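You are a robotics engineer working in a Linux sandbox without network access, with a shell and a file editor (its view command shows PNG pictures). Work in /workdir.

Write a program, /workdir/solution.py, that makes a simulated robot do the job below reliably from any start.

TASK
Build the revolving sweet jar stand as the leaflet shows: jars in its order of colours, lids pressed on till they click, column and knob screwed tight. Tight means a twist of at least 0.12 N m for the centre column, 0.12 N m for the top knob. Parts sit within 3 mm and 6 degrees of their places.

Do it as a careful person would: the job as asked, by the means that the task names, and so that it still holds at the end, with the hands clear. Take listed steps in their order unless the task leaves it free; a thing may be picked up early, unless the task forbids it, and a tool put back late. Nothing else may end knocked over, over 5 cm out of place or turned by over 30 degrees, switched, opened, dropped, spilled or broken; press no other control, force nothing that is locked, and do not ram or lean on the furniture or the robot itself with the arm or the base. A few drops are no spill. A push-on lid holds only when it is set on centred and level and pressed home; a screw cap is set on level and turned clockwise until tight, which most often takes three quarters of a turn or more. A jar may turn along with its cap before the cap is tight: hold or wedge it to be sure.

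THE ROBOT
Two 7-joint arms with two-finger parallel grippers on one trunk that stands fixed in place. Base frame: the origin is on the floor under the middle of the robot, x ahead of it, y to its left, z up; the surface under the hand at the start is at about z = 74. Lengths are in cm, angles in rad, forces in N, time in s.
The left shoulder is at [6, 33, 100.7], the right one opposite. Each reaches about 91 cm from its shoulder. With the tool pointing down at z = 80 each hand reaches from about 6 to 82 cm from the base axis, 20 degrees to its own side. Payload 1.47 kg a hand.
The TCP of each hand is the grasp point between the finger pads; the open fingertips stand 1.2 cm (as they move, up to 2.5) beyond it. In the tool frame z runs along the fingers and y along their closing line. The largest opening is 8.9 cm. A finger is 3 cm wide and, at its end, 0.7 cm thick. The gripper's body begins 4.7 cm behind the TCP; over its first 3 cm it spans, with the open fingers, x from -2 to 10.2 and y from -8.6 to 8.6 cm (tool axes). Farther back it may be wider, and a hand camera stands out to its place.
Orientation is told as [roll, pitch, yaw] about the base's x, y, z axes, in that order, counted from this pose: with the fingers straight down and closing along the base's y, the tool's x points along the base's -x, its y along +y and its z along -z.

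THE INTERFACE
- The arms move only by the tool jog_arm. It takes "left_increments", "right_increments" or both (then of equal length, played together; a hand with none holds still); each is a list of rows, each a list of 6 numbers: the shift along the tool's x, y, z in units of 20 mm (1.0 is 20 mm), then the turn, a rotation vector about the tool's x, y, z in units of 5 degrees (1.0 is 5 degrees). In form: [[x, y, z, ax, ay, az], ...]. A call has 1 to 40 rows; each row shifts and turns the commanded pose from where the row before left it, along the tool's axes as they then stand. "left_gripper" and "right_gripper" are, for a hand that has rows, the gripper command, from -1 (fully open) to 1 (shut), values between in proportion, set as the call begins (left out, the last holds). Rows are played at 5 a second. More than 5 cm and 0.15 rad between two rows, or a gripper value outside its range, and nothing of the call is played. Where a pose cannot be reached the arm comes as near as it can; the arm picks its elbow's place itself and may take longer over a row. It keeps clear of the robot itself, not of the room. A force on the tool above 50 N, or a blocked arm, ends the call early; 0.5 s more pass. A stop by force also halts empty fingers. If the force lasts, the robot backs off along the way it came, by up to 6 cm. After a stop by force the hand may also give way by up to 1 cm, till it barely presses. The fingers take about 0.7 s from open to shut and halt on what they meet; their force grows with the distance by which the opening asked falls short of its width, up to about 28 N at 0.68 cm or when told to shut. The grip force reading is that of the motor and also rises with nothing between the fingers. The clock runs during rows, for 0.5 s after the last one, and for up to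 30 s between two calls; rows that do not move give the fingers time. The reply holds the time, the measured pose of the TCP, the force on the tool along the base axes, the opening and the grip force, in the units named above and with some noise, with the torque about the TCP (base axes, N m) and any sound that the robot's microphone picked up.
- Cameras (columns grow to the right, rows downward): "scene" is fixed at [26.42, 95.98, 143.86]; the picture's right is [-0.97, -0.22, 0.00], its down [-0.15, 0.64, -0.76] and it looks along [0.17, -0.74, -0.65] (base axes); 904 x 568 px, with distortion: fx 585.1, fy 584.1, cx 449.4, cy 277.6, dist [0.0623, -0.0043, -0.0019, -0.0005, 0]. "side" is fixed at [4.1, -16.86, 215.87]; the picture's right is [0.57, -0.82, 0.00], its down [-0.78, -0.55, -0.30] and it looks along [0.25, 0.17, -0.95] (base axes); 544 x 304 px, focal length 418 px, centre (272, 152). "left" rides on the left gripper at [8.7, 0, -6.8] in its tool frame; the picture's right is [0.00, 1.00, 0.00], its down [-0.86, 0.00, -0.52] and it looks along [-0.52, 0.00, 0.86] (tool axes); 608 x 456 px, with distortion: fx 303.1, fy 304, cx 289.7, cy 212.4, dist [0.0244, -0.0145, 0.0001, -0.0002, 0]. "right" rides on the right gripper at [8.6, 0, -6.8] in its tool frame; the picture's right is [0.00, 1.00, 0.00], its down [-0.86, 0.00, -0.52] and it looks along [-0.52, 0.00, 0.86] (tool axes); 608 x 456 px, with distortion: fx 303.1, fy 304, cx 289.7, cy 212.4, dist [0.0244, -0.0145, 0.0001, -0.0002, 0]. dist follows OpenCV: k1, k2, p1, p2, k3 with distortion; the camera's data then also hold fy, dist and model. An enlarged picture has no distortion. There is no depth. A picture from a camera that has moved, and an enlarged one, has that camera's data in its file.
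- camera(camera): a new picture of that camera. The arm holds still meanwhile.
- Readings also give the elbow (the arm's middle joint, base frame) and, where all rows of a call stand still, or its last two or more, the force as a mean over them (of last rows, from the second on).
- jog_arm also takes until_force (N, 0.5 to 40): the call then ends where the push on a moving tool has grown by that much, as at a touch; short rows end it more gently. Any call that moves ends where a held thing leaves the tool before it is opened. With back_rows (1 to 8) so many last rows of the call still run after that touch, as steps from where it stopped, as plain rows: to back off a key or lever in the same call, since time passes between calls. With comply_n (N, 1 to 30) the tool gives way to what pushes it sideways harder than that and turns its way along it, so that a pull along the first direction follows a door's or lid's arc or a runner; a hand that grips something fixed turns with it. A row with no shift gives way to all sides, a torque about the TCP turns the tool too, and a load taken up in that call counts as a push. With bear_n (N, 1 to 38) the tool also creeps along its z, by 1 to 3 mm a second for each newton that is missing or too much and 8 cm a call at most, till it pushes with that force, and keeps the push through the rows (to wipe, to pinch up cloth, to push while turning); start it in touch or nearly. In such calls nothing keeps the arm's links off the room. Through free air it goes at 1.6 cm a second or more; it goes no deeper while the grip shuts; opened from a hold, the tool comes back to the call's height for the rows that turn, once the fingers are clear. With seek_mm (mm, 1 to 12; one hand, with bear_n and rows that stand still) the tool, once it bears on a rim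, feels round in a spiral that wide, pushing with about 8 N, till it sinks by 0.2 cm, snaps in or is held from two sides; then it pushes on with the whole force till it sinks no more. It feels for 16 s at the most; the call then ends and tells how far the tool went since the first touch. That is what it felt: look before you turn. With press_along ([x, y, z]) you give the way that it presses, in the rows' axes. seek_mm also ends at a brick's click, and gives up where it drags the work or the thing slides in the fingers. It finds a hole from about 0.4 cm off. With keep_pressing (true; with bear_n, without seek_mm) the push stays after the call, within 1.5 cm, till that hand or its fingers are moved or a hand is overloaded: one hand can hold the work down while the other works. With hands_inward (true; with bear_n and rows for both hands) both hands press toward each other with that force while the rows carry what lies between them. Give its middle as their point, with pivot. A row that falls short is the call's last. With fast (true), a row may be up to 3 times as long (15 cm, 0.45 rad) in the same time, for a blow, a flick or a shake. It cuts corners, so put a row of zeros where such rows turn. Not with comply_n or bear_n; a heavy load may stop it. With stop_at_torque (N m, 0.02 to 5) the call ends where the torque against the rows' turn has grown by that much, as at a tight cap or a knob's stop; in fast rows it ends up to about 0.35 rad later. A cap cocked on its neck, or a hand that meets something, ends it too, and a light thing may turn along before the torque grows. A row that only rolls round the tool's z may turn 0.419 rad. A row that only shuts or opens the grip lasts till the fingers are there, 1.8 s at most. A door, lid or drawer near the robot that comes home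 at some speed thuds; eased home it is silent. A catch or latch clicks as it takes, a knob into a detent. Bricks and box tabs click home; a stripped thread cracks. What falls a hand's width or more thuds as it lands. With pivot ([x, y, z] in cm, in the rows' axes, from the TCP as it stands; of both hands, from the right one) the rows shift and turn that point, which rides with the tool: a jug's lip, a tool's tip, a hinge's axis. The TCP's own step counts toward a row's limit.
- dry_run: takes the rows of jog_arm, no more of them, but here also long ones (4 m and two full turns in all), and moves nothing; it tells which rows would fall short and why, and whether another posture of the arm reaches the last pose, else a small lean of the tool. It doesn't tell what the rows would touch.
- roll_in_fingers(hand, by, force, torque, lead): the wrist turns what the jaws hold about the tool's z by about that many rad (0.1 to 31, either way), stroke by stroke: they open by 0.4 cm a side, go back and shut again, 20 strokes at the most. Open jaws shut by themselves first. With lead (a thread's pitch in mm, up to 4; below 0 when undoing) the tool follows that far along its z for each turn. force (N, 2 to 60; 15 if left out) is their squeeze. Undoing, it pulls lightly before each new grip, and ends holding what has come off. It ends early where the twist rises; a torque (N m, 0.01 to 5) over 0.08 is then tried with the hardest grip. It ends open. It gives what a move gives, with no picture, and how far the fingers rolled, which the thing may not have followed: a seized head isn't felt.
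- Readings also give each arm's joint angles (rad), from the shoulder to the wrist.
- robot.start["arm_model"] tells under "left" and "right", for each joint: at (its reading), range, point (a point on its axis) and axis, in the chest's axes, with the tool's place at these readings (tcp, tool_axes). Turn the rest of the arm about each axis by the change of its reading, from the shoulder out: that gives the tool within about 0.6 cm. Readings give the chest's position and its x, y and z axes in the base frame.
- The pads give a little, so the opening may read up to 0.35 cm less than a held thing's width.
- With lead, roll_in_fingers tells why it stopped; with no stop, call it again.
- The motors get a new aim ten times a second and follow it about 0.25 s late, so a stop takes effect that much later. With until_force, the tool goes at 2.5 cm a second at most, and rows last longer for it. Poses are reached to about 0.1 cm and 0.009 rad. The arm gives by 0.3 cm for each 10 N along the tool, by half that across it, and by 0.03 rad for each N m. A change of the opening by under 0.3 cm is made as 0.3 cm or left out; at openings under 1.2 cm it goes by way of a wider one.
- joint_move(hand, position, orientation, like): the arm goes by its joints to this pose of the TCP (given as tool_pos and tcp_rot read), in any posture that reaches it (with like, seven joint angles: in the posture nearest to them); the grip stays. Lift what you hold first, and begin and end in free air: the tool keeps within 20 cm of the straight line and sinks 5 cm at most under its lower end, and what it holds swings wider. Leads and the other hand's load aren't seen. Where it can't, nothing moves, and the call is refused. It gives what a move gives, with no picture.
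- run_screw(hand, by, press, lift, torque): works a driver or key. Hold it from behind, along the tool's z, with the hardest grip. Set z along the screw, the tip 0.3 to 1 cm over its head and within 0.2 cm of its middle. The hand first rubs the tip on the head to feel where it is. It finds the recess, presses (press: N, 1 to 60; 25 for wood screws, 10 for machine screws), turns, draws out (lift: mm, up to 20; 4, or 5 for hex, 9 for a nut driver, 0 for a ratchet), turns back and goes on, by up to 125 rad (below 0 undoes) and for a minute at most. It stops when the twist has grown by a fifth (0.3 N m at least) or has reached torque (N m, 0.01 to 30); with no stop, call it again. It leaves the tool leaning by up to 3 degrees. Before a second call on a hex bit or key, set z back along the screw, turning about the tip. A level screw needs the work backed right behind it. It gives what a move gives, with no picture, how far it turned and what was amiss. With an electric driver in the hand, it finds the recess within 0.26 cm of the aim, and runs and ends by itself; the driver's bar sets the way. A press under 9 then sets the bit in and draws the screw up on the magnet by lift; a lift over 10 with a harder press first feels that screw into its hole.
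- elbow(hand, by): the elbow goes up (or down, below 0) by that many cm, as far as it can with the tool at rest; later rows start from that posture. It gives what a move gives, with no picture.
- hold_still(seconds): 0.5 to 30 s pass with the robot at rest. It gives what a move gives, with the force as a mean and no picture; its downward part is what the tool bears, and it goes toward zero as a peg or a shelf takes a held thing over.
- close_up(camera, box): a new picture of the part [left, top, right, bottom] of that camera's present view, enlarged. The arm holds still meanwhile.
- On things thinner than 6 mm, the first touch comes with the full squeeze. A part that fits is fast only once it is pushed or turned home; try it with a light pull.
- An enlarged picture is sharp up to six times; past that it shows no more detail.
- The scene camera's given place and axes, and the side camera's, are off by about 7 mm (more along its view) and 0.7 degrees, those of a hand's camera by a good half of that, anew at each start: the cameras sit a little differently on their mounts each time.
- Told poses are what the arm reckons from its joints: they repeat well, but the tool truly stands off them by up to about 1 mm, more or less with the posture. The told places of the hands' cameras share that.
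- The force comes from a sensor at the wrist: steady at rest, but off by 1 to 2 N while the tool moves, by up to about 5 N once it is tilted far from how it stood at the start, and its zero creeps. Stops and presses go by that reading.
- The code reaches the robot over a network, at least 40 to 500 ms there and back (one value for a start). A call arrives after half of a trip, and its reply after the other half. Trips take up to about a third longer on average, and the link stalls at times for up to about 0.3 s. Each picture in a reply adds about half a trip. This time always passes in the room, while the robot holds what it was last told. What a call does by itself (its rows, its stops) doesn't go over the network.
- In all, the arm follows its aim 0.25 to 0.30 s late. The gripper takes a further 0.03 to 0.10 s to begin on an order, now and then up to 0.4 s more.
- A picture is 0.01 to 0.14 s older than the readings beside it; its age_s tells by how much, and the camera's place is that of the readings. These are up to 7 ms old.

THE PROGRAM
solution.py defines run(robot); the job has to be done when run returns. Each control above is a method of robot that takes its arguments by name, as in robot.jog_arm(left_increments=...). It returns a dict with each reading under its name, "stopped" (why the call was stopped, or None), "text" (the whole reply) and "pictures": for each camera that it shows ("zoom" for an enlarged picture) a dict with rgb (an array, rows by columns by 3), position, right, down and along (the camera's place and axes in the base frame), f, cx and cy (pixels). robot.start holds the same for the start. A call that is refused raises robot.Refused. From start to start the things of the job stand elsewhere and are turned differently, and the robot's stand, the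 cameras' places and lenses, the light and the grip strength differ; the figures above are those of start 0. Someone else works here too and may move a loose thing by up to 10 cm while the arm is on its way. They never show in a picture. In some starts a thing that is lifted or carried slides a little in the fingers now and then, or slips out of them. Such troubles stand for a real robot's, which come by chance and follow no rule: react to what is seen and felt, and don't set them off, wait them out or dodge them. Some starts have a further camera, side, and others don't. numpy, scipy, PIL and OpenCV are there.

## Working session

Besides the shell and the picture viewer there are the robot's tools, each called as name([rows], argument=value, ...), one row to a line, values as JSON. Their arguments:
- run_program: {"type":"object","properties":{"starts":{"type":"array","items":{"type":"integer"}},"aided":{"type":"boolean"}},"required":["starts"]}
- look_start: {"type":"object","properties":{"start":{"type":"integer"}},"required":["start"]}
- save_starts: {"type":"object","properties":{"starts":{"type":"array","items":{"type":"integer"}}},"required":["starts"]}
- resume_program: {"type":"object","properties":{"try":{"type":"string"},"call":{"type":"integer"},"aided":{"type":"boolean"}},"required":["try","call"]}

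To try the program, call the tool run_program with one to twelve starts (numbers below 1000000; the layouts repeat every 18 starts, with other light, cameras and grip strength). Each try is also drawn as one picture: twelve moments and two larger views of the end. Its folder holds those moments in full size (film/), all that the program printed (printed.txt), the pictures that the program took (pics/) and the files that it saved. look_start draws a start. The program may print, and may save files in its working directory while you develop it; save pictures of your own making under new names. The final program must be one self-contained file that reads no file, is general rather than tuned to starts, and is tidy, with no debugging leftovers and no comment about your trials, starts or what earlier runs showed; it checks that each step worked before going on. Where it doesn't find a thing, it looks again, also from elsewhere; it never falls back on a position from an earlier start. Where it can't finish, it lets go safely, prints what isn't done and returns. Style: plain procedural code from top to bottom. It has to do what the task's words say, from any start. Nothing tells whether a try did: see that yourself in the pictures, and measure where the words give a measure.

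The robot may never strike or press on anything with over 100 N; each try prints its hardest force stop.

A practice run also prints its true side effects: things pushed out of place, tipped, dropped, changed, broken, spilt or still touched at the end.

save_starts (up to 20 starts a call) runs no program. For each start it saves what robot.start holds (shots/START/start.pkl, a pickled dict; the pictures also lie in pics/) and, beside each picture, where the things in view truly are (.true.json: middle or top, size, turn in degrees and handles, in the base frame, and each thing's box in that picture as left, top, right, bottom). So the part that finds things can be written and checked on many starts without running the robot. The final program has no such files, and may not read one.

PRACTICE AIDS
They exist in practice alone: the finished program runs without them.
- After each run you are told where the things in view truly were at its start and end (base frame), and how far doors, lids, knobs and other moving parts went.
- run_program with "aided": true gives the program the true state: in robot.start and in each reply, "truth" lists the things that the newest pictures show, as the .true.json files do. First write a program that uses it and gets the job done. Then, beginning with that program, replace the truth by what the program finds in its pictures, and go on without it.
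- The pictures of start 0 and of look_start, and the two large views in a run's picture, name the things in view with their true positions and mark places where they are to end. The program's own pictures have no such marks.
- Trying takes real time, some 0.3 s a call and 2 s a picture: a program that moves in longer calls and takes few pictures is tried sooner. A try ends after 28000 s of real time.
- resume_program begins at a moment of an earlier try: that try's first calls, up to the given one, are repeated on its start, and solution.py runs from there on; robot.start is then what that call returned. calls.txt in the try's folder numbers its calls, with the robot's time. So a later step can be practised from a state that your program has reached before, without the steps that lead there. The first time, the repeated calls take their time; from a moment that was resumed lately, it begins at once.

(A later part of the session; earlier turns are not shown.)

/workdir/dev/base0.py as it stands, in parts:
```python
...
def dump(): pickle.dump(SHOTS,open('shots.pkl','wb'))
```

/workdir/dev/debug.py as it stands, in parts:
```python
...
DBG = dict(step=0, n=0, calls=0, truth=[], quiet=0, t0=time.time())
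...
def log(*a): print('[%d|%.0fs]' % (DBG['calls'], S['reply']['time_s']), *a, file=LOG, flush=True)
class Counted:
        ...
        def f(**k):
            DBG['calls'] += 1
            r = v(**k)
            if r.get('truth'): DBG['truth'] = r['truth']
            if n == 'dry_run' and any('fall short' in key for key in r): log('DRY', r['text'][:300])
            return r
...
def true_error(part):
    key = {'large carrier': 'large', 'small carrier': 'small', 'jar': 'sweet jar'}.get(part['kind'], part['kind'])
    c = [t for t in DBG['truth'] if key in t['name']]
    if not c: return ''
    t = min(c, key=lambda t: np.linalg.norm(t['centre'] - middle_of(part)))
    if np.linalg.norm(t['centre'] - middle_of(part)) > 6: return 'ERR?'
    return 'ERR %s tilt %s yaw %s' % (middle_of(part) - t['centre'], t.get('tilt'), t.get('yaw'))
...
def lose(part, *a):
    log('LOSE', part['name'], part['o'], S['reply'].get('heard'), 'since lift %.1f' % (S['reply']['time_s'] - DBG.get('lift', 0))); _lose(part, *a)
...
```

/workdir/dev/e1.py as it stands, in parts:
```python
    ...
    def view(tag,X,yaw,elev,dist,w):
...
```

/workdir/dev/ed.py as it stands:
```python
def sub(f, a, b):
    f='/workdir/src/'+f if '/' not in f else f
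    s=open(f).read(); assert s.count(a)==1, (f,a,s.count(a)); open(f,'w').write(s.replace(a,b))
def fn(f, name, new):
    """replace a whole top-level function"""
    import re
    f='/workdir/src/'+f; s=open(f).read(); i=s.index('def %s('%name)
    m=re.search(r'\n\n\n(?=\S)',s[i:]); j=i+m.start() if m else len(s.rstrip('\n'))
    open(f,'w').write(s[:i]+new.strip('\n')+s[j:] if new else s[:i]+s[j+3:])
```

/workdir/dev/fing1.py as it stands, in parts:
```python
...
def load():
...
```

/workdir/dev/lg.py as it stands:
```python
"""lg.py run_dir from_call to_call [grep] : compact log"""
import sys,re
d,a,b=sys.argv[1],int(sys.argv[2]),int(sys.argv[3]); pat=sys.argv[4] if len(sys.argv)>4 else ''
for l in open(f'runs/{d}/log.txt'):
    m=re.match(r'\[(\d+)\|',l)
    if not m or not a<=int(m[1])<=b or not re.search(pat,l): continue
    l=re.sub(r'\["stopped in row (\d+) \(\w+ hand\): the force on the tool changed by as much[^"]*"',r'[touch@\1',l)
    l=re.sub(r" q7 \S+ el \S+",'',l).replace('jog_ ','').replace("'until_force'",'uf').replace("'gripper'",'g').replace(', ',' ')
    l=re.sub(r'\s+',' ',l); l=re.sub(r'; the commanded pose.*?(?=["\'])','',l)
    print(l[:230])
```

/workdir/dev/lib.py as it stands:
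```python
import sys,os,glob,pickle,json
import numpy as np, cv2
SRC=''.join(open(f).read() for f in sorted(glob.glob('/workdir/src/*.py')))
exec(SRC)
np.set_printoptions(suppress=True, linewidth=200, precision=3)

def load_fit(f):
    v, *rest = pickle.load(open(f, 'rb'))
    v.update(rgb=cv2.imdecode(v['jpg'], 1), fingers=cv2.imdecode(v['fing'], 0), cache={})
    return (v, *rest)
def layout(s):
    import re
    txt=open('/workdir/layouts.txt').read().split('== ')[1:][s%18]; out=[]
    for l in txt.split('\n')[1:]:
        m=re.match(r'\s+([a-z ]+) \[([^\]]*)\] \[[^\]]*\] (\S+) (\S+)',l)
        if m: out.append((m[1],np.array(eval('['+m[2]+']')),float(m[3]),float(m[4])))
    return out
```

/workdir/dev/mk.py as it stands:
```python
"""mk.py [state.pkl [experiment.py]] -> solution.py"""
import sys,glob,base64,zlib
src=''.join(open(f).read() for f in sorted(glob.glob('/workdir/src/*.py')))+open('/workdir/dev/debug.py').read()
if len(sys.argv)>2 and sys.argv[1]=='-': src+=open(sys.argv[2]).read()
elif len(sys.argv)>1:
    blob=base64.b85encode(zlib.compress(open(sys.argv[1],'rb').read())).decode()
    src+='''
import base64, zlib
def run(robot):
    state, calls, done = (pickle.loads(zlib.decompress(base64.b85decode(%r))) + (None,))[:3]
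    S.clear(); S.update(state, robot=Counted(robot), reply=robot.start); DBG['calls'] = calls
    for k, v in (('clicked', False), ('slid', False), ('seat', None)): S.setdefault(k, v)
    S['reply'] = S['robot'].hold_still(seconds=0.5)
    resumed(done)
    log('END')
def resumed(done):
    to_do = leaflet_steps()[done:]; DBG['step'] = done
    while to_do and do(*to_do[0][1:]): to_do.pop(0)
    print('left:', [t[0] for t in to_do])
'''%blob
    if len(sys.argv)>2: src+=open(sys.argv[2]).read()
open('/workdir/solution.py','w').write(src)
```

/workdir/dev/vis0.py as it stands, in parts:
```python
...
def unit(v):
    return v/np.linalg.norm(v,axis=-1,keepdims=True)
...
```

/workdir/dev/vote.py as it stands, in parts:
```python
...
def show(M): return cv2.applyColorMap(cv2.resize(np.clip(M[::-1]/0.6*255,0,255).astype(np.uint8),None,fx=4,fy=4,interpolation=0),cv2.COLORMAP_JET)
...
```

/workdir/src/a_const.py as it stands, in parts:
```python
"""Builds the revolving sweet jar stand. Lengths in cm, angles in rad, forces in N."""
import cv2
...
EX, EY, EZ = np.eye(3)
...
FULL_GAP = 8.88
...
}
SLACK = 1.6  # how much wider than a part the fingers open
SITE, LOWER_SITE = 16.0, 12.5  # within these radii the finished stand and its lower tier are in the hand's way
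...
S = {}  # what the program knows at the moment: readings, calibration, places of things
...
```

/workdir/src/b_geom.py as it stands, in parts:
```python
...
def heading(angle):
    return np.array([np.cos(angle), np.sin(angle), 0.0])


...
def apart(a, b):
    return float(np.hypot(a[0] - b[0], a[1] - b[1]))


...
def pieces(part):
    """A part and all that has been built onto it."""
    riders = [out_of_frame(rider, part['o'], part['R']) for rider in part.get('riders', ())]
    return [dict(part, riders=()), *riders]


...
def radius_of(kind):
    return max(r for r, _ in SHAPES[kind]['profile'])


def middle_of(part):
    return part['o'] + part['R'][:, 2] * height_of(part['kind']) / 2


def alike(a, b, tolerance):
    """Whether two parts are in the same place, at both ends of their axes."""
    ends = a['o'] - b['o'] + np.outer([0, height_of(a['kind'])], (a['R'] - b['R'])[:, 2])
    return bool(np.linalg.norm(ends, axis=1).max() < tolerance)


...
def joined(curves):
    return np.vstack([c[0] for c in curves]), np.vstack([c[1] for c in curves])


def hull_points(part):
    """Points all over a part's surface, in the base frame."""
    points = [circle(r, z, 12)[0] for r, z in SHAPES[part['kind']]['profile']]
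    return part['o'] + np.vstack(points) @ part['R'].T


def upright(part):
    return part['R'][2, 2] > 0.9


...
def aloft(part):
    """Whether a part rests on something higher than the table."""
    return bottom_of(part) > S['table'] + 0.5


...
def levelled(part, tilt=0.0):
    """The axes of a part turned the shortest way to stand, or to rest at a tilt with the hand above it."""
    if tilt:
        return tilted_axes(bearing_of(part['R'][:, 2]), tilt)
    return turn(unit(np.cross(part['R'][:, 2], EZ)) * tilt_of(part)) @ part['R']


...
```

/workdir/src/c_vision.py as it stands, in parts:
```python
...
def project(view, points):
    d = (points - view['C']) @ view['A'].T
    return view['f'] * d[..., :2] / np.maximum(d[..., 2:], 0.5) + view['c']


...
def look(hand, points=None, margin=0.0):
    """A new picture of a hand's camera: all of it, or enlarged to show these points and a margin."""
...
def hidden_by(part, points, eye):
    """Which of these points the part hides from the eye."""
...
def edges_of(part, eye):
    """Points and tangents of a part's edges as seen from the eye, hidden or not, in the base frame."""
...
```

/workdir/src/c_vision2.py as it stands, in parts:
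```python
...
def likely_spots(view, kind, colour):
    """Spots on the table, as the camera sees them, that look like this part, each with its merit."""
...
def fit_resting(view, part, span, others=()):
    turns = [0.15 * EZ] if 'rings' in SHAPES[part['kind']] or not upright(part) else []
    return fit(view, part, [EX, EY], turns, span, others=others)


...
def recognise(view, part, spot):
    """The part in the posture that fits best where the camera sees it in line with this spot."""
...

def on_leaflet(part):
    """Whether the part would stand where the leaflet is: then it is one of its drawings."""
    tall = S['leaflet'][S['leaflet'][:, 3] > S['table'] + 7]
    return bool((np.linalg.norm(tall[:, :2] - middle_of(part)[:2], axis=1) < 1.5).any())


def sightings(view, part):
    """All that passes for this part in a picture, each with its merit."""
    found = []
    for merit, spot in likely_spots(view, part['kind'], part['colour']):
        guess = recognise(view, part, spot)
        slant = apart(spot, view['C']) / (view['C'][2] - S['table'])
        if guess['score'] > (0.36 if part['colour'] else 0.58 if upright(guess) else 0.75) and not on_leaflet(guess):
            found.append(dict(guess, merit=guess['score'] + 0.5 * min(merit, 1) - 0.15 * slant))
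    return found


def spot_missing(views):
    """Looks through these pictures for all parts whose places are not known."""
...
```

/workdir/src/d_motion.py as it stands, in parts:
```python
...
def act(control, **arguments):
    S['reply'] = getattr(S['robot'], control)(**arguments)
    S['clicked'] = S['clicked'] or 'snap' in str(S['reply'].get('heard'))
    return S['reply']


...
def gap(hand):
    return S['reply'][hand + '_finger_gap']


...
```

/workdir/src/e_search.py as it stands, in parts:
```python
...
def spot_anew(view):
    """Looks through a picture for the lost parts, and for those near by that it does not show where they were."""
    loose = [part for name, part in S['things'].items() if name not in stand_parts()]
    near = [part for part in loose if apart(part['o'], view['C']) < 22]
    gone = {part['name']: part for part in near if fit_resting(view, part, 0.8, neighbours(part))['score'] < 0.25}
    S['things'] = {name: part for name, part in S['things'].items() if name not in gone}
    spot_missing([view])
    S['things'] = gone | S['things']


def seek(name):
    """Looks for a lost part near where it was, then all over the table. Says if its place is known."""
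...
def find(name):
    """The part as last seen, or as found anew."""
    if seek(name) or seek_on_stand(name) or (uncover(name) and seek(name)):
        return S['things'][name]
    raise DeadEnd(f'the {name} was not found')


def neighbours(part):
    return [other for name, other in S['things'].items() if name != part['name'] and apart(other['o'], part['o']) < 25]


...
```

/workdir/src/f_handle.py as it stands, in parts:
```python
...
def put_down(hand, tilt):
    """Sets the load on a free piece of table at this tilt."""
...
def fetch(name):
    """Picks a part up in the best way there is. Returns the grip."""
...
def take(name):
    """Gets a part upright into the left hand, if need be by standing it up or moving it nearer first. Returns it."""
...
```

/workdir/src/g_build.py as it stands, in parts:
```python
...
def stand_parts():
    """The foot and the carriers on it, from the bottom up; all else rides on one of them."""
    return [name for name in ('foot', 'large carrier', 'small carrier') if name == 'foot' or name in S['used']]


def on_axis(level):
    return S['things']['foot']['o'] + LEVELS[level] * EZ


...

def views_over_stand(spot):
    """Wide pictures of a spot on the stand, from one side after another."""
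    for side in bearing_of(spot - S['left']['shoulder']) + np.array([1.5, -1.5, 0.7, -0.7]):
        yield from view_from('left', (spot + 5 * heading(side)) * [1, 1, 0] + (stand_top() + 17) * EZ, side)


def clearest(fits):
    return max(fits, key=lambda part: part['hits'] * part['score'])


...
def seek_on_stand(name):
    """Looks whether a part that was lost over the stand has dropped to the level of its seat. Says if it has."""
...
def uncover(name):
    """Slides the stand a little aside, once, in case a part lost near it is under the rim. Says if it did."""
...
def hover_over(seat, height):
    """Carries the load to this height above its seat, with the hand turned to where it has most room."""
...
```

View /workdir/v/over.jpg

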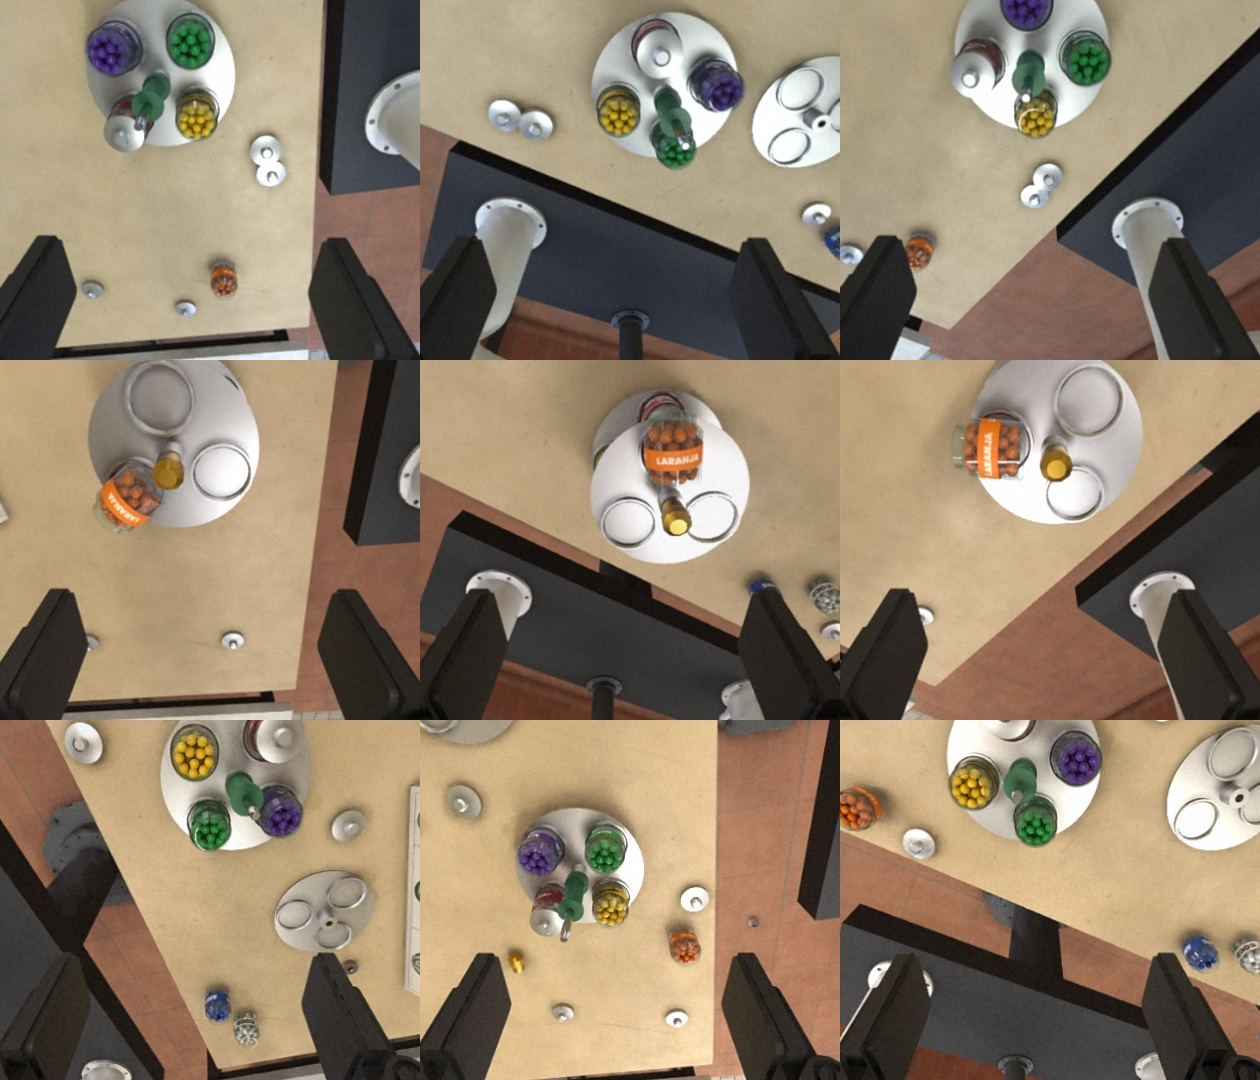

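```bash
cd /workdir && python3 dev/lg.py 031_start8 395 430 | grep -v "_lid \|_knob " | cut -c1-170 | head -50
```

```text
[395|995s] l 22 [42.95 27.09 97.57] [0.0 0.002 2.095] F [-0.2 -0.6 -0.7] gap 5.17 
[395|995s] DROP orange jar at [-2.42 4.64 18.65] seat [-2.49 4.65 15.3 ] 
[396|996s] l 1 {g: -0.73} [42.93 27.1 97.58] [0.0 0.002 2.095] F [-0.2 -0.5 0.6] gap 7.69 
[397|999s] hold r 0 {'seconds': 1.5} [37.59 -50.19 110.09] [0.002 0.002 2.144] F [0.1 -0.1 -0.3] gap 8.87 
[397|999s] LOSE orange jar [42.95 27.06 92.76] None since lift 9.5 
[398|999s] LANDED [('red sweet' [5.3 3.3 6.8] 0) ('yellow sw' [-3.2 5.4 6.8] 0) ('green swe' [-5.4 -3.1 6.8] 0) ('purple sw' [3.2 -5.2 6.8] 0) ('orange sw' [-2.5 4.6 18.2
[399|1001s] l 2 [42.86 27.14 101.59] [0.0 0.002 2.095] F [-0.1 -0.4 0.5] gap 7.69 
[399|1001s] TROUBLE Trouble('dropped on purpose') 
[401|1007s] l 22 {g: -1.0} [43.87 30.92 101.07] [0.0 0.005 -1.803] F [-0.4 -0.5 0.8] gap 8.87 
[402|1007s] SPOTTED MISSING ['orange jar'] 
[404|1014s] l 27 {g: -1.0} [42.63 22.99 101.1] [0.0 0.0 1.482] F [-0.3 -0.4 0.6] gap 8.87 
[405|1014s] SPOTTED orange jar 43,42 0.42 MISSING [] 
[407|1023s] l 29 {g: -0.53} [45.27 45.32 84.37] [-0.004 -0.548 -2.236] F [-1.6 0.7 1.2] gap 6.77 
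[408|1023s] fit f094_c408_jar o [42.33 38.03 76.7 ] d [-0.76 -4.43 0. ] axis [0.63 0.78 0. ] yaw 51.2 score 0.16 ERR? 
[408|1023s] recognise [43.99 39.59 76.7 ] [0.3 0.95 0. ] score 0.17 
[408|1023s] recognise [44.36 35.77 76.7 ] [0.01 1. 0. ] score 0.24 
[408|1023s] LOSE orange jar [43.09 42.46 76.7 ] None since lift 33.4 
[410|1028s] l 13 {g: -1.0} [43.87 30.99 101.14] [0.003 -0.002 -1.798] F [-0.4 -0.3 0.6] gap 8.87 
[411|1028s] SPOTTED MISSING ['orange jar'] 
[413|1035s] l 27 {g: -1.0} [42.63 23.08 101.12] [0.0 0.004 1.491] F [-0.2 -0.4 0.5] gap 8.87 
[414|1035s] SPOTTED orange jar 62,40 0.46 MISSING [] 
[416|1043s] l 28 {g: -0.53} [61.04 36.94 84.09] [-0.002 0.0 -1.882] F [-0.4 -0.4 0.6] gap 6.77 
[417|1043s] fit f095_c417_jar o [61.7 40.17 76.7 ] d [-0.23 0.14 0. ] axis [-0.29 -0.96 0. ] yaw -106.6 score 0.10 ERR? 
[417|1043s] recognise [60.81 39.6 76.7 ] [-0.01 -1. 0. ] score 0.14 
[417|1043s] recognise [60.77 34.13 76.7 ] [-0.01 1. 0. ] score 0.15 
[417|1043s] LOSE orange jar [61.93 40.03 76.7 ] None since lift 54.0 
[419|1048s] l 14 {g: -1.0} [43.79 30.93 100.99] [0.004 0.004 -1.8] F [0.0 -0.4 0.5] gap 8.87 
[420|1048s] SPOTTED MISSING ['orange jar'] 
[422|1056s] l 27 {g: -1.0} [42.64 23.12 101.07] [-0.002 0.002 1.478] F [-0.3 -0.4 0.6] gap 8.87 
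[423|1056s] SPOTTED MISSING ['orange jar'] 
[425|1063s] l 28 {g: -1.0} [48.03 45.06 107.99] [0.003 -0.002 -1.574] F [-0.6 -0.5 0.5] gap 8.87 
[426|1063s] SPOTTED MISSING ['orange jar' 'lid 2'] 
[428|1068s] l 12 {g: -1.0} [47.06 27.14 112.65] [-0.006 -0.002 -1.904] F [-0.5 -0.3 0.6] gap 8.87 
```

```bash
cd /workdir && python3 - <<'E'
exec(open('dev/ed.py').read())
fn('c_vision.py','outline','''
def visible(view, points, parts):
    """Which points lie in the picture, hidden neither by the fingers nor by these parts and their riders."""
    pixels = np.round(project(view, points)).astype(int)
    keep = ((pixels >= 4) & (pixels < np.array(view['rgb'].shape[1::-1]) - 4)).all(1)
    keep[keep] = view['fingers'][pixels[keep, 1], pixels[keep, 0]] == 0
    for body in [piece for whole in parts for piece in pieces(whole)]:
        keep[keep] = ~hidden_by(body, points[keep], view['C'])
    return keep


def outline(view, part, others=()):
    """Those edges of a part and its riders that this view can show."""
    points, tangents = joined([edges_of(piece, view['C']) for piece in pieces(part)])
    keep = visible(view, points, (part, *others))
    return points[keep], tangents[keep]
''')
fn('c_vision2.py','on_leaflet','''
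def illusion(view, part):
    """Whether the leaflet or the stand takes up that bit of the picture: then it is a drawing, or a part built in."""
    tall = S['leaflet'][S['leaflet'][:, 3] > S['table'] + 7]
    if (np.linalg.norm(tall[:, :2] - middle_of(part)[:2], axis=1) < 1.5).any():
        return True
    points, stand = hull_points(part), [S['things'][name] for name in stand_parts() if S['used']]
    return visible(view, points, stand).sum() < 0.5 * visible(view, points, ()).sum()
''')
fn('c_vision2.py','sightings','''
def sightings(view, part):
    """All that passes for this part in a picture, each with its merit."""
    found = []
    for merit, spot in likely_spots(view, part['kind'], part['colour']):
        guess = recognise(view, part, spot)
        slant = apart(spot, view['C']) / (view['C'][2] - S['table'])
        enough = 0.36 if part['colour'] else 0.58 if upright(guess) else 0.75
        if guess['score'] > enough and not illusion(view, guess):
            found.append(dict(guess, merit=guess['score'] + 0.5 * min(merit, 1) - 0.15 * slant))
    return found
''')
sub('e_search.py','''    near = [part for part in loose if apart(part['o'], view['C']) < 22]
''','''    near = [part for part in loose
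            if apart(part['o'], view['C']) < 22 and visible(view, hull_points(part), neighbours(part)).mean() > 0.8]
''')
sub('e_search.py','''    if seek(name) or seek_on_stand(name) or (uncover(name) and seek(name)):''','''    if name in S['things'] or seek_on_stand(name) or seek(name) or (uncover(name) and seek(name)):''')
E
cat dev/t_anew.py; cat dev/t_survey.py | head -30
```

```text
exec(open('dev/lib.py').read())
import resource,time
st,_,_=pickle.load(open('runs/027_start47/state_0029.pkl','rb')); S.update(st)
v=pickle.load(open('runs/027_start47/w060.pkl','rb')); v['cache']={}
print({n:p['o'][:2].round(1).tolist() for n,p in S['things'].items() if apart(p['o'],v['C'])<22 or 'bear' in n})
lose(S['things']['bearing 1'])
for n,p in S['things'].items():
    if apart(p['o'],v['C'])<22: print(n,'%.2f'%fit_resting(v,p,0.8,neighbours(p))['score'])
t=time.time(); spot_anew(v); print(time.time()-t)
print({n:p['o'][:2].round(1).tolist() for n,p in S['things'].items() if apart(p['o'],v['C'])<22 or 'bear' in n})
print(resource.getrusage(0).ru_maxrss/1024)
exec(open('dev/lib.py').read())
import time
tops=[]
for d in sys.argv[1:]:
    s=int(d.split('start')[1].strip('/'))
    V=pickle.load(open(d+'/survey.pkl','rb'))['views']
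    for v in V: v['cache']={}; v.pop('slopes',0)
    S.clear(); S.update(left={},right={},table=74.0,things={},mistakes=[],used=[],leaflet=np.zeros((0,4)),**{'last seen':{}})
    t=time.time(); spot_missing(V); LF=spot_leaflet(V); t=time.time()-t
    T=layout(s); msg=[]
    key={'foot':'foot','large carrier':'large','small carrier':'small','column':'column','knob':'knob','lid':'lid','bearing':'bearing'}
    for name,kind,colour in PARTS:
        p=S['things'].get(name)
        if not p: msg.append('MISSING '+name); continue
        c=[t_ for t_ in T if (key.get(kind) or colour) in t_[0]]; c=min(c,key=lambda t_:apart(t_[1],middle_of(p))); e=apart(c[1],middle_of(p))
        ang='' if upright(p) else ' a%.0f'%np.degrees(wrap(bearing_of(p['R'][:,2])-np.radians(c[2]-90)))
        msg.append('%s %.2f/%.2f%s%s'%(name[:3],p['score'],p['merit'],' ERR%.1f'%e if e>.5 and kind!='lid' else '',ang))
    print(s,'%.0fs'%t,len(LF),' | '.join(msg))
    im=np.zeros((600,400,3),np.uint8); best=np.full((600,400),1e9)
    X,Y=np.meshgrid(10+np.arange(400)*.25,100-np.arange(600)*.25)
    for v in V:
        f=laid_flat(v); cells=((np.dstack([X,Y])-f['spots'][0,0,:2])/CELL).astype(np.float32)
        dd=np.hypot(X-v['C'][0],Y-v['C'][1])+1e6*(cv2.remap(f['shown'].astype(np.uint8),cells,None,0)==0); k=dd<best; best[k]=dd[k]; im[k]=cv2.remap(f['rgb'],cells,None,1)[k][:,::-1]
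    for p in S['things'].values():
        for x,y,r,_ in posts(p): cv2.circle(im,(int((x-10)*4),int((100-y)*4)),int(r*4),(255,0,0),1)
    for x,y,r,z in LF: cv2.circle(im,(int((x-10)*4),int((100-y)*4)),1,(0,0,255),-1)
    tops.append(im)
while len(tops)%4: tops.append(0*tops[0])
cv2.imwrite('v/s.jpg',np.vstack([np.hstack(tops[i:i+4]) for i in range(0,len(tops),4)]))
import resource; print(resource.getrusage(0).ru_maxrss/1024)
```

```bash
cd /workdir && grep -H "ONSTAND.*True" runs/031_start*/log.txt | sed -E 's/runs.031_start//; s/.log.txt//; s/ +/ /g; s/\[ ?-?0\. +-?0\. +1\. ?\]//' | cut -c1-130
```

```text
1:[129|326s] ONSTAND red jar True [4.08 4.34 3.7 ]  score 0.69 hits 165 ERR [-0.28 -0.21 0.1 ] tilt 3 yaw 88.0
1:[196|444s] ONSTAND yellow jar True [-4.69 4.09 3.7 ]  score 0.59 hits 141 ERR [-0.19 -0.2 0.1 ] tilt 3 yaw 6.0
1:[260|566s] ONSTAND green jar True [-6.78 -2.55 3.7 ]  score 0.56 hits 135 ERR [-0.36 -0.22 -0.8 ] tilt 2 yaw 172.0
1:[324|687s] ONSTAND purple jar True [ 3.99 -4.53 3.7 ]  score 0.56 hits 133 ERR [-0.22 -0.23 -0.1 ] tilt 0 yaw -171.0
2:[314|616s] ONSTAND purple jar True [ 4.83 -4.23 3.7 ]  score 0.65 hits 156 ERR [ 0.03 -0.36 -0.05] tilt 0 yaw 91.0
2:[421|790s] ONSTAND lid 2 True [-4.71 3.67 9.26]  score 0.83 hits 102 ERR?
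3:[177|461s] ONSTAND green jar True [-5.14 -4.18 3.7 ]  score 0.59 hits 140 ERR [-0.29 -0.13 -0.05] tilt 0 yaw -98.0
3:[241|600s] ONSTAND purple jar True [ 4.21 -7.42 3.7 ]  score 0.58 hits 139 ERR [-0.01 -0.04 -0.85] tilt 0 yaw 77.0
4:[190|395s] ONSTAND purple jar True [ 4.48 -4.25 3.7 ]  score 0.56 hits 133 ERR [ 0.17 0.27 -0.08] tilt 0 yaw -39.0
4:[274|547s] ONSTAND lid 5 True [4.37 4.22 9.17]  score 0.79 hits 98 ERR?
4:[327|652s] ONSTAND lid 2 True [-4.22 4.32 9.16]  score 0.86 hits 106 ERR?
4:[374|738s] ONSTAND lid 6 True [-4.26 -4.4 9.26]  score 0.73 hits 90 ERR?
5:[259|566s] ONSTAND lid 2 True [4.65 3.94 9.22]  score 0.83 hits 102 ERR?
5:[309|668s] ONSTAND lid 1 True [-4.26 -3.48 9.22]  score 0.48 hits 60 ERR?
5:[342|745s] ONSTAND lid 1 True [-4.49 -5.24 9.22]  score 0.49 hits 61 ERR?
6:[348|786s] ONSTAND lid 7 True [-4.83 -4.21 9.12]  score 0.76 hits 93 ERR?
6:[467|1013s] ONSTAND bearing 2 True [-0.01 -0.1 14. ]  score 0.81 hits 52 ERR [-0.05 -0.02 0.04] tilt 0 yaw 76.0
7:[346|775s] ONSTAND bearing 2 True [ 0.03 0.01 14. ]  score 0.74 hits 47 ERR [-0.09 -0.04 0.06] tilt 0 yaw 87.0
```

```bash
cd /workdir && python3 - <<'E'
exec(open('dev/ed.py').read())
fn('g_build.py','seek_on_stand','''
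def where_rays_meet(a, eye_a, b, eye_b):
    """A part seen as `a` from one eye and as `b` from another, moved to where the lines of sight cross, or None."""
    starts = np.array([middle_of(a), middle_of(b)])
    rays = unit(starts - [eye_a, eye_b])
    along = np.linalg.lstsq((rays * [[1], [-1]]).T, starts[1] - starts[0], rcond=None)[0]
    ends = starts + along[:, None] * rays
    if rays[0] @ rays[1] > 0.93 or np.abs(along).max() > 1.4 or np.linalg.norm(ends[0] - ends[1]) > 0.6:
        return None
    return dict(a, o=a['o'] + ends.mean(0) - starts[0], score=(a['score'] + b['score']) / 2)


def seek_aloft(name):
    """Looks whether a part that slipped has dropped onto its seat, the foot or a carrier. Says if it has."""
    lost = S['last seen'].get(name)
    if not lost or not aloft(lost):
        return False
    plates = [part for part in neighbours(lost)
              if part['kind'] in PLATES and apart(part['o'], lost['o']) < radius_of(part['kind']) + 3]
    levels = {round(plate['o'][2] + PLATES[plate['kind']], 1) for plate in plates}
    if any(plate['name'] in stand_parts() for plate in plates):
        levels.add(round(S['seat']()[2], 1))
        if lost['kind'] not in PLATES:
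            find_stand()
    known = [piece for whole in neighbours(lost) for piece in pieces(whole)]
    ruled_out = [part for part in known + S['mistakes'] if part['kind'] == lost['kind']]
    guesses = [dict(lost, o=np.r_[lost['o'][:2] + (x, y), level], R=levelled(lost))
               for level in levels if level < lost['o'][2] + 1 for x in (-3, 0, 3) for y in (-3, 0, 3)]
    earlier = []
    for view in views_from_above(lost['o']) if guesses else ():
        fits = [fit_resting(view, guess, 2.0, known) for guess in guesses]
        fits = [(part, view['C']) for part in fits if part['score'] > (0.45 if part['colour'] else 0.6)]
        found = [where_rays_meet(*a, *b) for a in fits for b in earlier]
        found = [part for part in found if part and not any(alike(part, other, 1.0) for other in ruled_out)]
        if found:
            S['things'][name] = clearest(found)
            return True
        earlier += fits
    return False
''')
s=open('src/g_build.py').read().replace('views_over_stand','views_from_above').replace('"""Wide pictures of a spot on the stand, from one side after another."""','"""Wide pictures of a spot from higher than the stand, from one side after another."""')
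open('src/g_build.py','w').write(s)
sub('e_search.py','seek_on_stand','seek_aloft')
sub('a_const.py','''SLACK = 1.6''','''PLATES = {'foot': 1.3, 'large carrier': 0.3, 'small carrier': 0.3}  # how high a part lies that has dropped on them
SLACK = 1.6''')
s=open('dev/e18.py').read().replace('views_over_stand','views_from_above').replace('seek_on_stand','seek_aloft'); open('dev/e18.py','w').write(s)
E
cat > dev/t_over.py <<'E'
exec(open('dev/lib.py').read())
import re,time
def err(part,truth):
    key = {'large carrier': 'large', 'small carrier': 'small', 'jar': 'sweet jar'}.get(part['kind'], part['kind'])
    c=[t for t in truth if key in t['name']]
    if not c: return '?'
    t=min(c,key=lambda t:np.linalg.norm(t['centre']-middle_of(part))); e=(middle_of(part)-t['centre']).round(2)
    return e if np.linalg.norm(e)<5 else '?'
def find_stand(): pass
for s in sys.argv[2:]:
    d=f'runs/{sys.argv[1]}_start{s}'; calls=sorted(int(f[-8:-4]) for f in glob.glob(d+'/over*.pkl')); prev=0
    for l in open(d+'/log.txt'):
        if 'DROP' in l: lev=float(l.replace(']',' ').split()[-1])
        m=re.match(r'\[(\d+)\|\d+s\] ONSTAND (.*?) (True|False)',l)
        if m:
            c=int(m[1]); name=m[2]
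            use=[k for k in calls if max(prev,c-16)<k<=c]; prev=c
            if 'carrier' not in name: use=use[1:]
            if not use: continue
            L=[pickle.load(open(d+f'/over{k:04d}.pkl','rb')) for k in use]
            S.clear(); S.update(L[-1][1]); S['things'].pop(name,0); S['mistakes']=[]
            V=[dict(x[0],cache={}) for x in L]; T=V[-1]['truth']
            S['seat']=lambda:np.array([0,0,S['table']+lev])
            views_from_above=lambda spot:V
            t=time.time(); r=seek_aloft(name); p=S['things'].get(name)
            print(s,c,name,len(V),'was',m[3],'now',r,'%.0fs'%(time.time()-t),*(['%s %.2f %.0f %s'%((p['o']-S['things']['foot']['o']).round(2),p['score'],p['hits'],err(p,T))] if r else []),flush=True)
E
(OMP_NUM_THREADS=1 python3 dev/t_over.py 031 0 1 2 3 > /tmp/a.txt 2>&1 & OMP_NUM_THREADS=1 python3 dev/t_over.py 031 4 5 6 7 8 9 > /tmp/b.txt 2>&1; wait); cat /tmp/a.txt /tmp/b.txt
```

```text
0 67 bearing 1 4 was False now False 2s
1 129 red jar 2 was True now True 3s [4.34 4.27 2.6 ] 0.68 165 [-0.02 -0.28 -1.  ]
1 196 yellow jar 2 was True now True 3s [-4.72  4.1   2.74] 0.54 141 [-0.22 -0.2  -0.87]
1 260 green jar 2 was True now True 3s [-6.84 -2.55  3.13] 0.51 136 [-0.42 -0.22 -1.37]
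1 324 purple jar 2 was True now True 2s [ 3.95 -4.52  2.61] 0.54 133 [-0.26 -0.22 -1.2 ]
1 454 lid 7 4 was False now False 3s
2 314 purple jar 2 was True now True 3s [ 4.9  -4.17  2.59] 0.60 155 [ 0.09 -0.3  -1.16]
2 421 lid 2 3 was True now True 3s [-4.75  3.69  9.04] 0.85 102 ?
2 474 lid 3 4 was False now True 2s [-5.31  4.46  3.17] 0.67 11 ?
3 177 green jar 2 was True now True 3s [-4.93 -3.93  3.46] 0.58 138 [-0.08  0.12 -0.29]
3 241 purple jar 2 was True now True 3s [ 4.22 -7.41  4.23] 0.55 139 [ 0.01 -0.02 -0.32]
4 190 purple jar 2 was True now True 3s [ 4.19 -4.63  3.23] 0.60 152 [-0.12 -0.1  -0.55]
4 274 lid 5 2 was True now True 2s [4.37 4.22 9.18] 0.78 98 ?
4 327 lid 2 2 was True now True 2s [-4.22  4.32  9.18] 0.83 106 ?
4 374 lid 6 2 was True now True 2s [-4.26 -4.4   9.18] 0.79 89 ?
5 259 lid 2 2 was True now True 2s [4.64 3.94 8.88] 0.80 102 ?
5 309 lid 1 3 was True now False 3s
5 342 lid 1 4 was True now False 4s
5 369 lid 1 4 was False now False 3s
6 348 lid 7 2 was True now True 2s [-4.83 -4.21  9.07] 0.82 93 ?
6 467 bearing 2 2 was True now True 1s [-0.01 -0.1  13.85] 0.80 52 [-0.05 -0.02 -0.1 ]
6 512 small carrier 4 was False now False 13s
7 346 bearing 2 2 was True now True 1s [ 0.03  0.01 13.95] 0.79 47 [-0.09 -0.04  0.01]
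7 391 small carrier 4 was False now True 13s [-1.76  1.3   1.53] 0.64 29 ?
8 441 orange jar 4 was False now False 5s
9 157 column 4 was False now False 7s
```

```bash
cd /workdir && python3 - <<'E'
exec(open('dev/ed.py').read())
fn('g_build.py','where_rays_meet','')
sub('g_build.py','''        fits = [(part, view['C']) for part in fits if part['score'] > (0.45 if part['colour'] else 0.6)]
        found = [where_rays_meet(*a, *b) for a in fits for b in earlier]
        found = [part for part in found if part and not any(alike(part, other, 1.0) for other in ruled_out)]
        if found:
            S['things'][name] = clearest(found)
''','''        fits = [part for part in fits if part['score'] > (0.45 if part['colour'] else 0.6) and part['hits'] > 35
                and not any(alike(part, other, 1.0) for other in ruled_out)]
        agreed = [dict(a, o=(a['o'] + b['o']) / 2) for a in fits for b in earlier if alike(a, b, 0.9)]
        if agreed:
            S['things'][name] = clearest(agreed)
''')
E
(OMP_NUM_THREADS=1 python3 dev/t_over.py 031 0 1 2 3 > /tmp/a.txt 2>&1 & OMP_NUM_THREADS=1 python3 dev/t_over.py 031 4 5 6 7 8 9 > /tmp/b.txt 2>&1; wait); cat /tmp/a.txt /tmp/b.txt | cut -c1-100; python3 dev/t_anew.py | tail -3
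```

```text
0 67 bearing 1 4 was False now False 2s
1 129 red jar 2 was True now True 3s [4.08 4.34 3.7 ] 0.69 165 [-0.28 -0.21  0.1 ]
1 196 yellow jar 2 was True now True 2s [-4.69  4.1   3.7 ] 0.59 141 [-0.19 -0.2   0.1 ]
1 260 green jar 2 was True now True 3s [-6.78 -2.55  3.7 ] 0.56 136 [-0.36 -0.22 -0.8 ]
1 324 purple jar 2 was True now True 2s [ 3.99 -4.53  3.7 ] 0.56 133 [-0.22 -0.23 -0.1 ]
1 454 lid 7 4 was False now False 3s
2 314 purple jar 2 was True now True 3s [ 4.83 -4.25  3.75] 0.64 155 [ 0.02 -0.39 -0.  ]
2 421 lid 2 3 was True now True 3s [-4.71  3.67  9.25] 0.83 102 ?
2 474 lid 3 4 was False now False 3s
3 177 green jar 2 was True now True 2s [-4.97 -3.9   3.75] 0.58 138 [-0.11  0.14 -0.  ]
3 241 purple jar 2 was True now True 3s [ 4.21 -7.43  3.75] 0.58 139 [-0.01 -0.04 -0.8 ]
4 190 purple jar 2 was True now True 3s [ 4.2  -4.63  3.68] 0.64 152 [-0.11 -0.11 -0.1 ]
4 274 lid 5 2 was True now True 2s [4.37 4.22 9.18] 0.79 98 ?
4 327 lid 2 2 was True now True 2s [-4.22  4.32  9.18] 0.86 106 ?
4 374 lid 6 2 was True now True 2s [-4.26 -4.4   9.28] 0.73 89 ?
5 259 lid 2 2 was True now True 2s [4.66 3.94 9.25] 0.83 102 ?
5 309 lid 1 3 was True now False 2s
5 342 lid 1 4 was True now False 3s
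5 369 lid 1 4 was False now True 3s [-4.56 -6.01  3.75] 0.64 36 ?
6 348 lid 7 2 was True now True 2s [-4.83 -4.21  9.16] 0.76 93 ?
6 467 bearing 2 2 was True now True 1s [-0.01 -0.1  13.96] 0.82 52 [-0.05 -0.02  0.  ]
6 512 small carrier 4 was False now False 12s
7 346 bearing 2 2 was True now True 1s [ 0.03  0.01 14.04] 0.74 47 [-0.09 -0.04  0.1 ]
7 391 small carrier 4 was False now False 12s
8 441 orange jar 4 was False now True 4s [-2.34  6.38  1.3 ] 0.66 51 [ 0.72  1.3  -2.4 ]
9 157 column 4 was False now False 7s
0.44704198837280273
{'blue jar': [41.3, -10.8], 'small carrier': [58.3, -8.6], 'lid 5': [39.2, 5.9], 'bearing 2': [70.2, 62.7], 'bearing 1': [42.0, -15.9]}
156.4453125
```

```bash
cd /workdir && python3 - <<'E'
exec(open('dev/ed.py').read())
sub('g_build.py','''(0.45 if part['colour'] else 0.6) and part['hits'] > 35
''','''(0.45 if part['colour'] else 0.6)
                and visible(view, hull_points(part), known).mean() > 0.65
''')
E
(OMP_NUM_THREADS=1 python3 dev/t_over.py 031 0 1 2 3 > /tmp/a.txt 2>&1 & OMP_NUM_THREADS=1 python3 dev/t_over.py 031 4 5 6 7 8 9 > /tmp/b.txt 2>&1; wait); cat /tmp/a.txt /tmp/b.txt | cut -c1-100 | grep -E "True now False|False now True|Error"
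```

```text
5 309 lid 1 3 was True now False 2s
5 342 lid 1 4 was True now False 3s
```

```bash
cd /workdir && python3 - <<'E'
exec(open('dev/ed.py').read())
sub('b_geom.py',"S['table'] + 0.5","S['table'] + 0.2")
E
cat > dev/e19.py <<'E'

# drops on loose carriers and the foot
RNG = np.random.default_rng()
_views, _seek_aloft, _find_stand, _lookouts = views_from_above, seek_aloft, find_stand, lookouts
def truth_of(tag, kind, f):
    key = {'jar': 'sweet jar'}.get(kind, kind)
    log(tag, [(t['name'][:9], np.round(t['centre'] - f, 1).tolist(), t.get('tilt')) for t in DBG['truth'] if key in t['name'] and apart(t['centre'], f) < 14])
def views_from_above(spot):
    for v in _views(spot):
        pickle.dump((dict({k: x for k, x in v.items() if k != 'cache'}, truth=DBG['truth']), {k: x for k, x in S.items() if k not in ('robot', 'reply', 'seat')}), open('over%04d.pkl' % v['call'], 'wb'))
        DBG['quiet'] = 1
        yield v
def find_stand():
    try: _find_stand()
    finally: DBG['quiet'] = 0
def seek_aloft(name):
    try: r = _seek_aloft(name)
    finally: DBG['quiet'] = 0
    p = S['things'].get(name)
    log('ONSTAND', name, r, *([p['o'] - DBG['base'], 'score %.2f hits %.0f' % (p['score'], p['hits']), true_error(p)] if r else []))
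    return r
def lookouts(n):
    return _lookouts(n) if DBG['step'] <= 1 else []
def drop(name, base):
    take(name)
    f = DBG['base'] = S['things'][base]['o'].copy()
    spot = f + RNG.uniform(2, 7.5) * heading(RNG.uniform(0, 6.28))
    hover_over(spot + 3 * EZ, 6 if base == 'foot' else 3)
    kind = load('left')['kind']
    log('DROP', name, base, 'at', load('left')['o'] - f, 'seat [0 0 2.4]')
    act('jog_arm', left_increments=[[0.0] * 6], left_gripper=float(1 - 2 * min(gap('left') + 2.5, 8.8) / FULL_GAP))
    part, S['left']['load'] = load('left'), None
    act('hold_still', seconds=1.5)
    lose(part)
    cv2.imwrite('drop%02d.jpg' % DBG['step'], look('left')['rgb'][:, :, ::-1]); truth_of('LANDED', kind, f)
def retake(name):
    grip = fetch(name); put_down(grip['hand'], grip['tilt']); log('RETAKEN', name); print('retaken', name)
def leaflet_steps():
    S['seat'] = lambda: on_axis('lower bearing')
    out = [('a', survey), ('b', find_foot)]
    names = ['red jar', 'yellow jar', 'bearing 1', 'lid 1', 'green jar', 'lid 2', 'bearing 2']
    for name in RNG.permutation(names)[:5].tolist():
        bases = ['small carrier', 'large carrier'] + ['foot'] * ('bear' in name)
        out += [('d', drop, name, bases[RNG.integers(len(bases))]), ('r', retake, name)]
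    return out
E
python3 dev/mk.py - dev/e19.py
```

```text
(no output)
```

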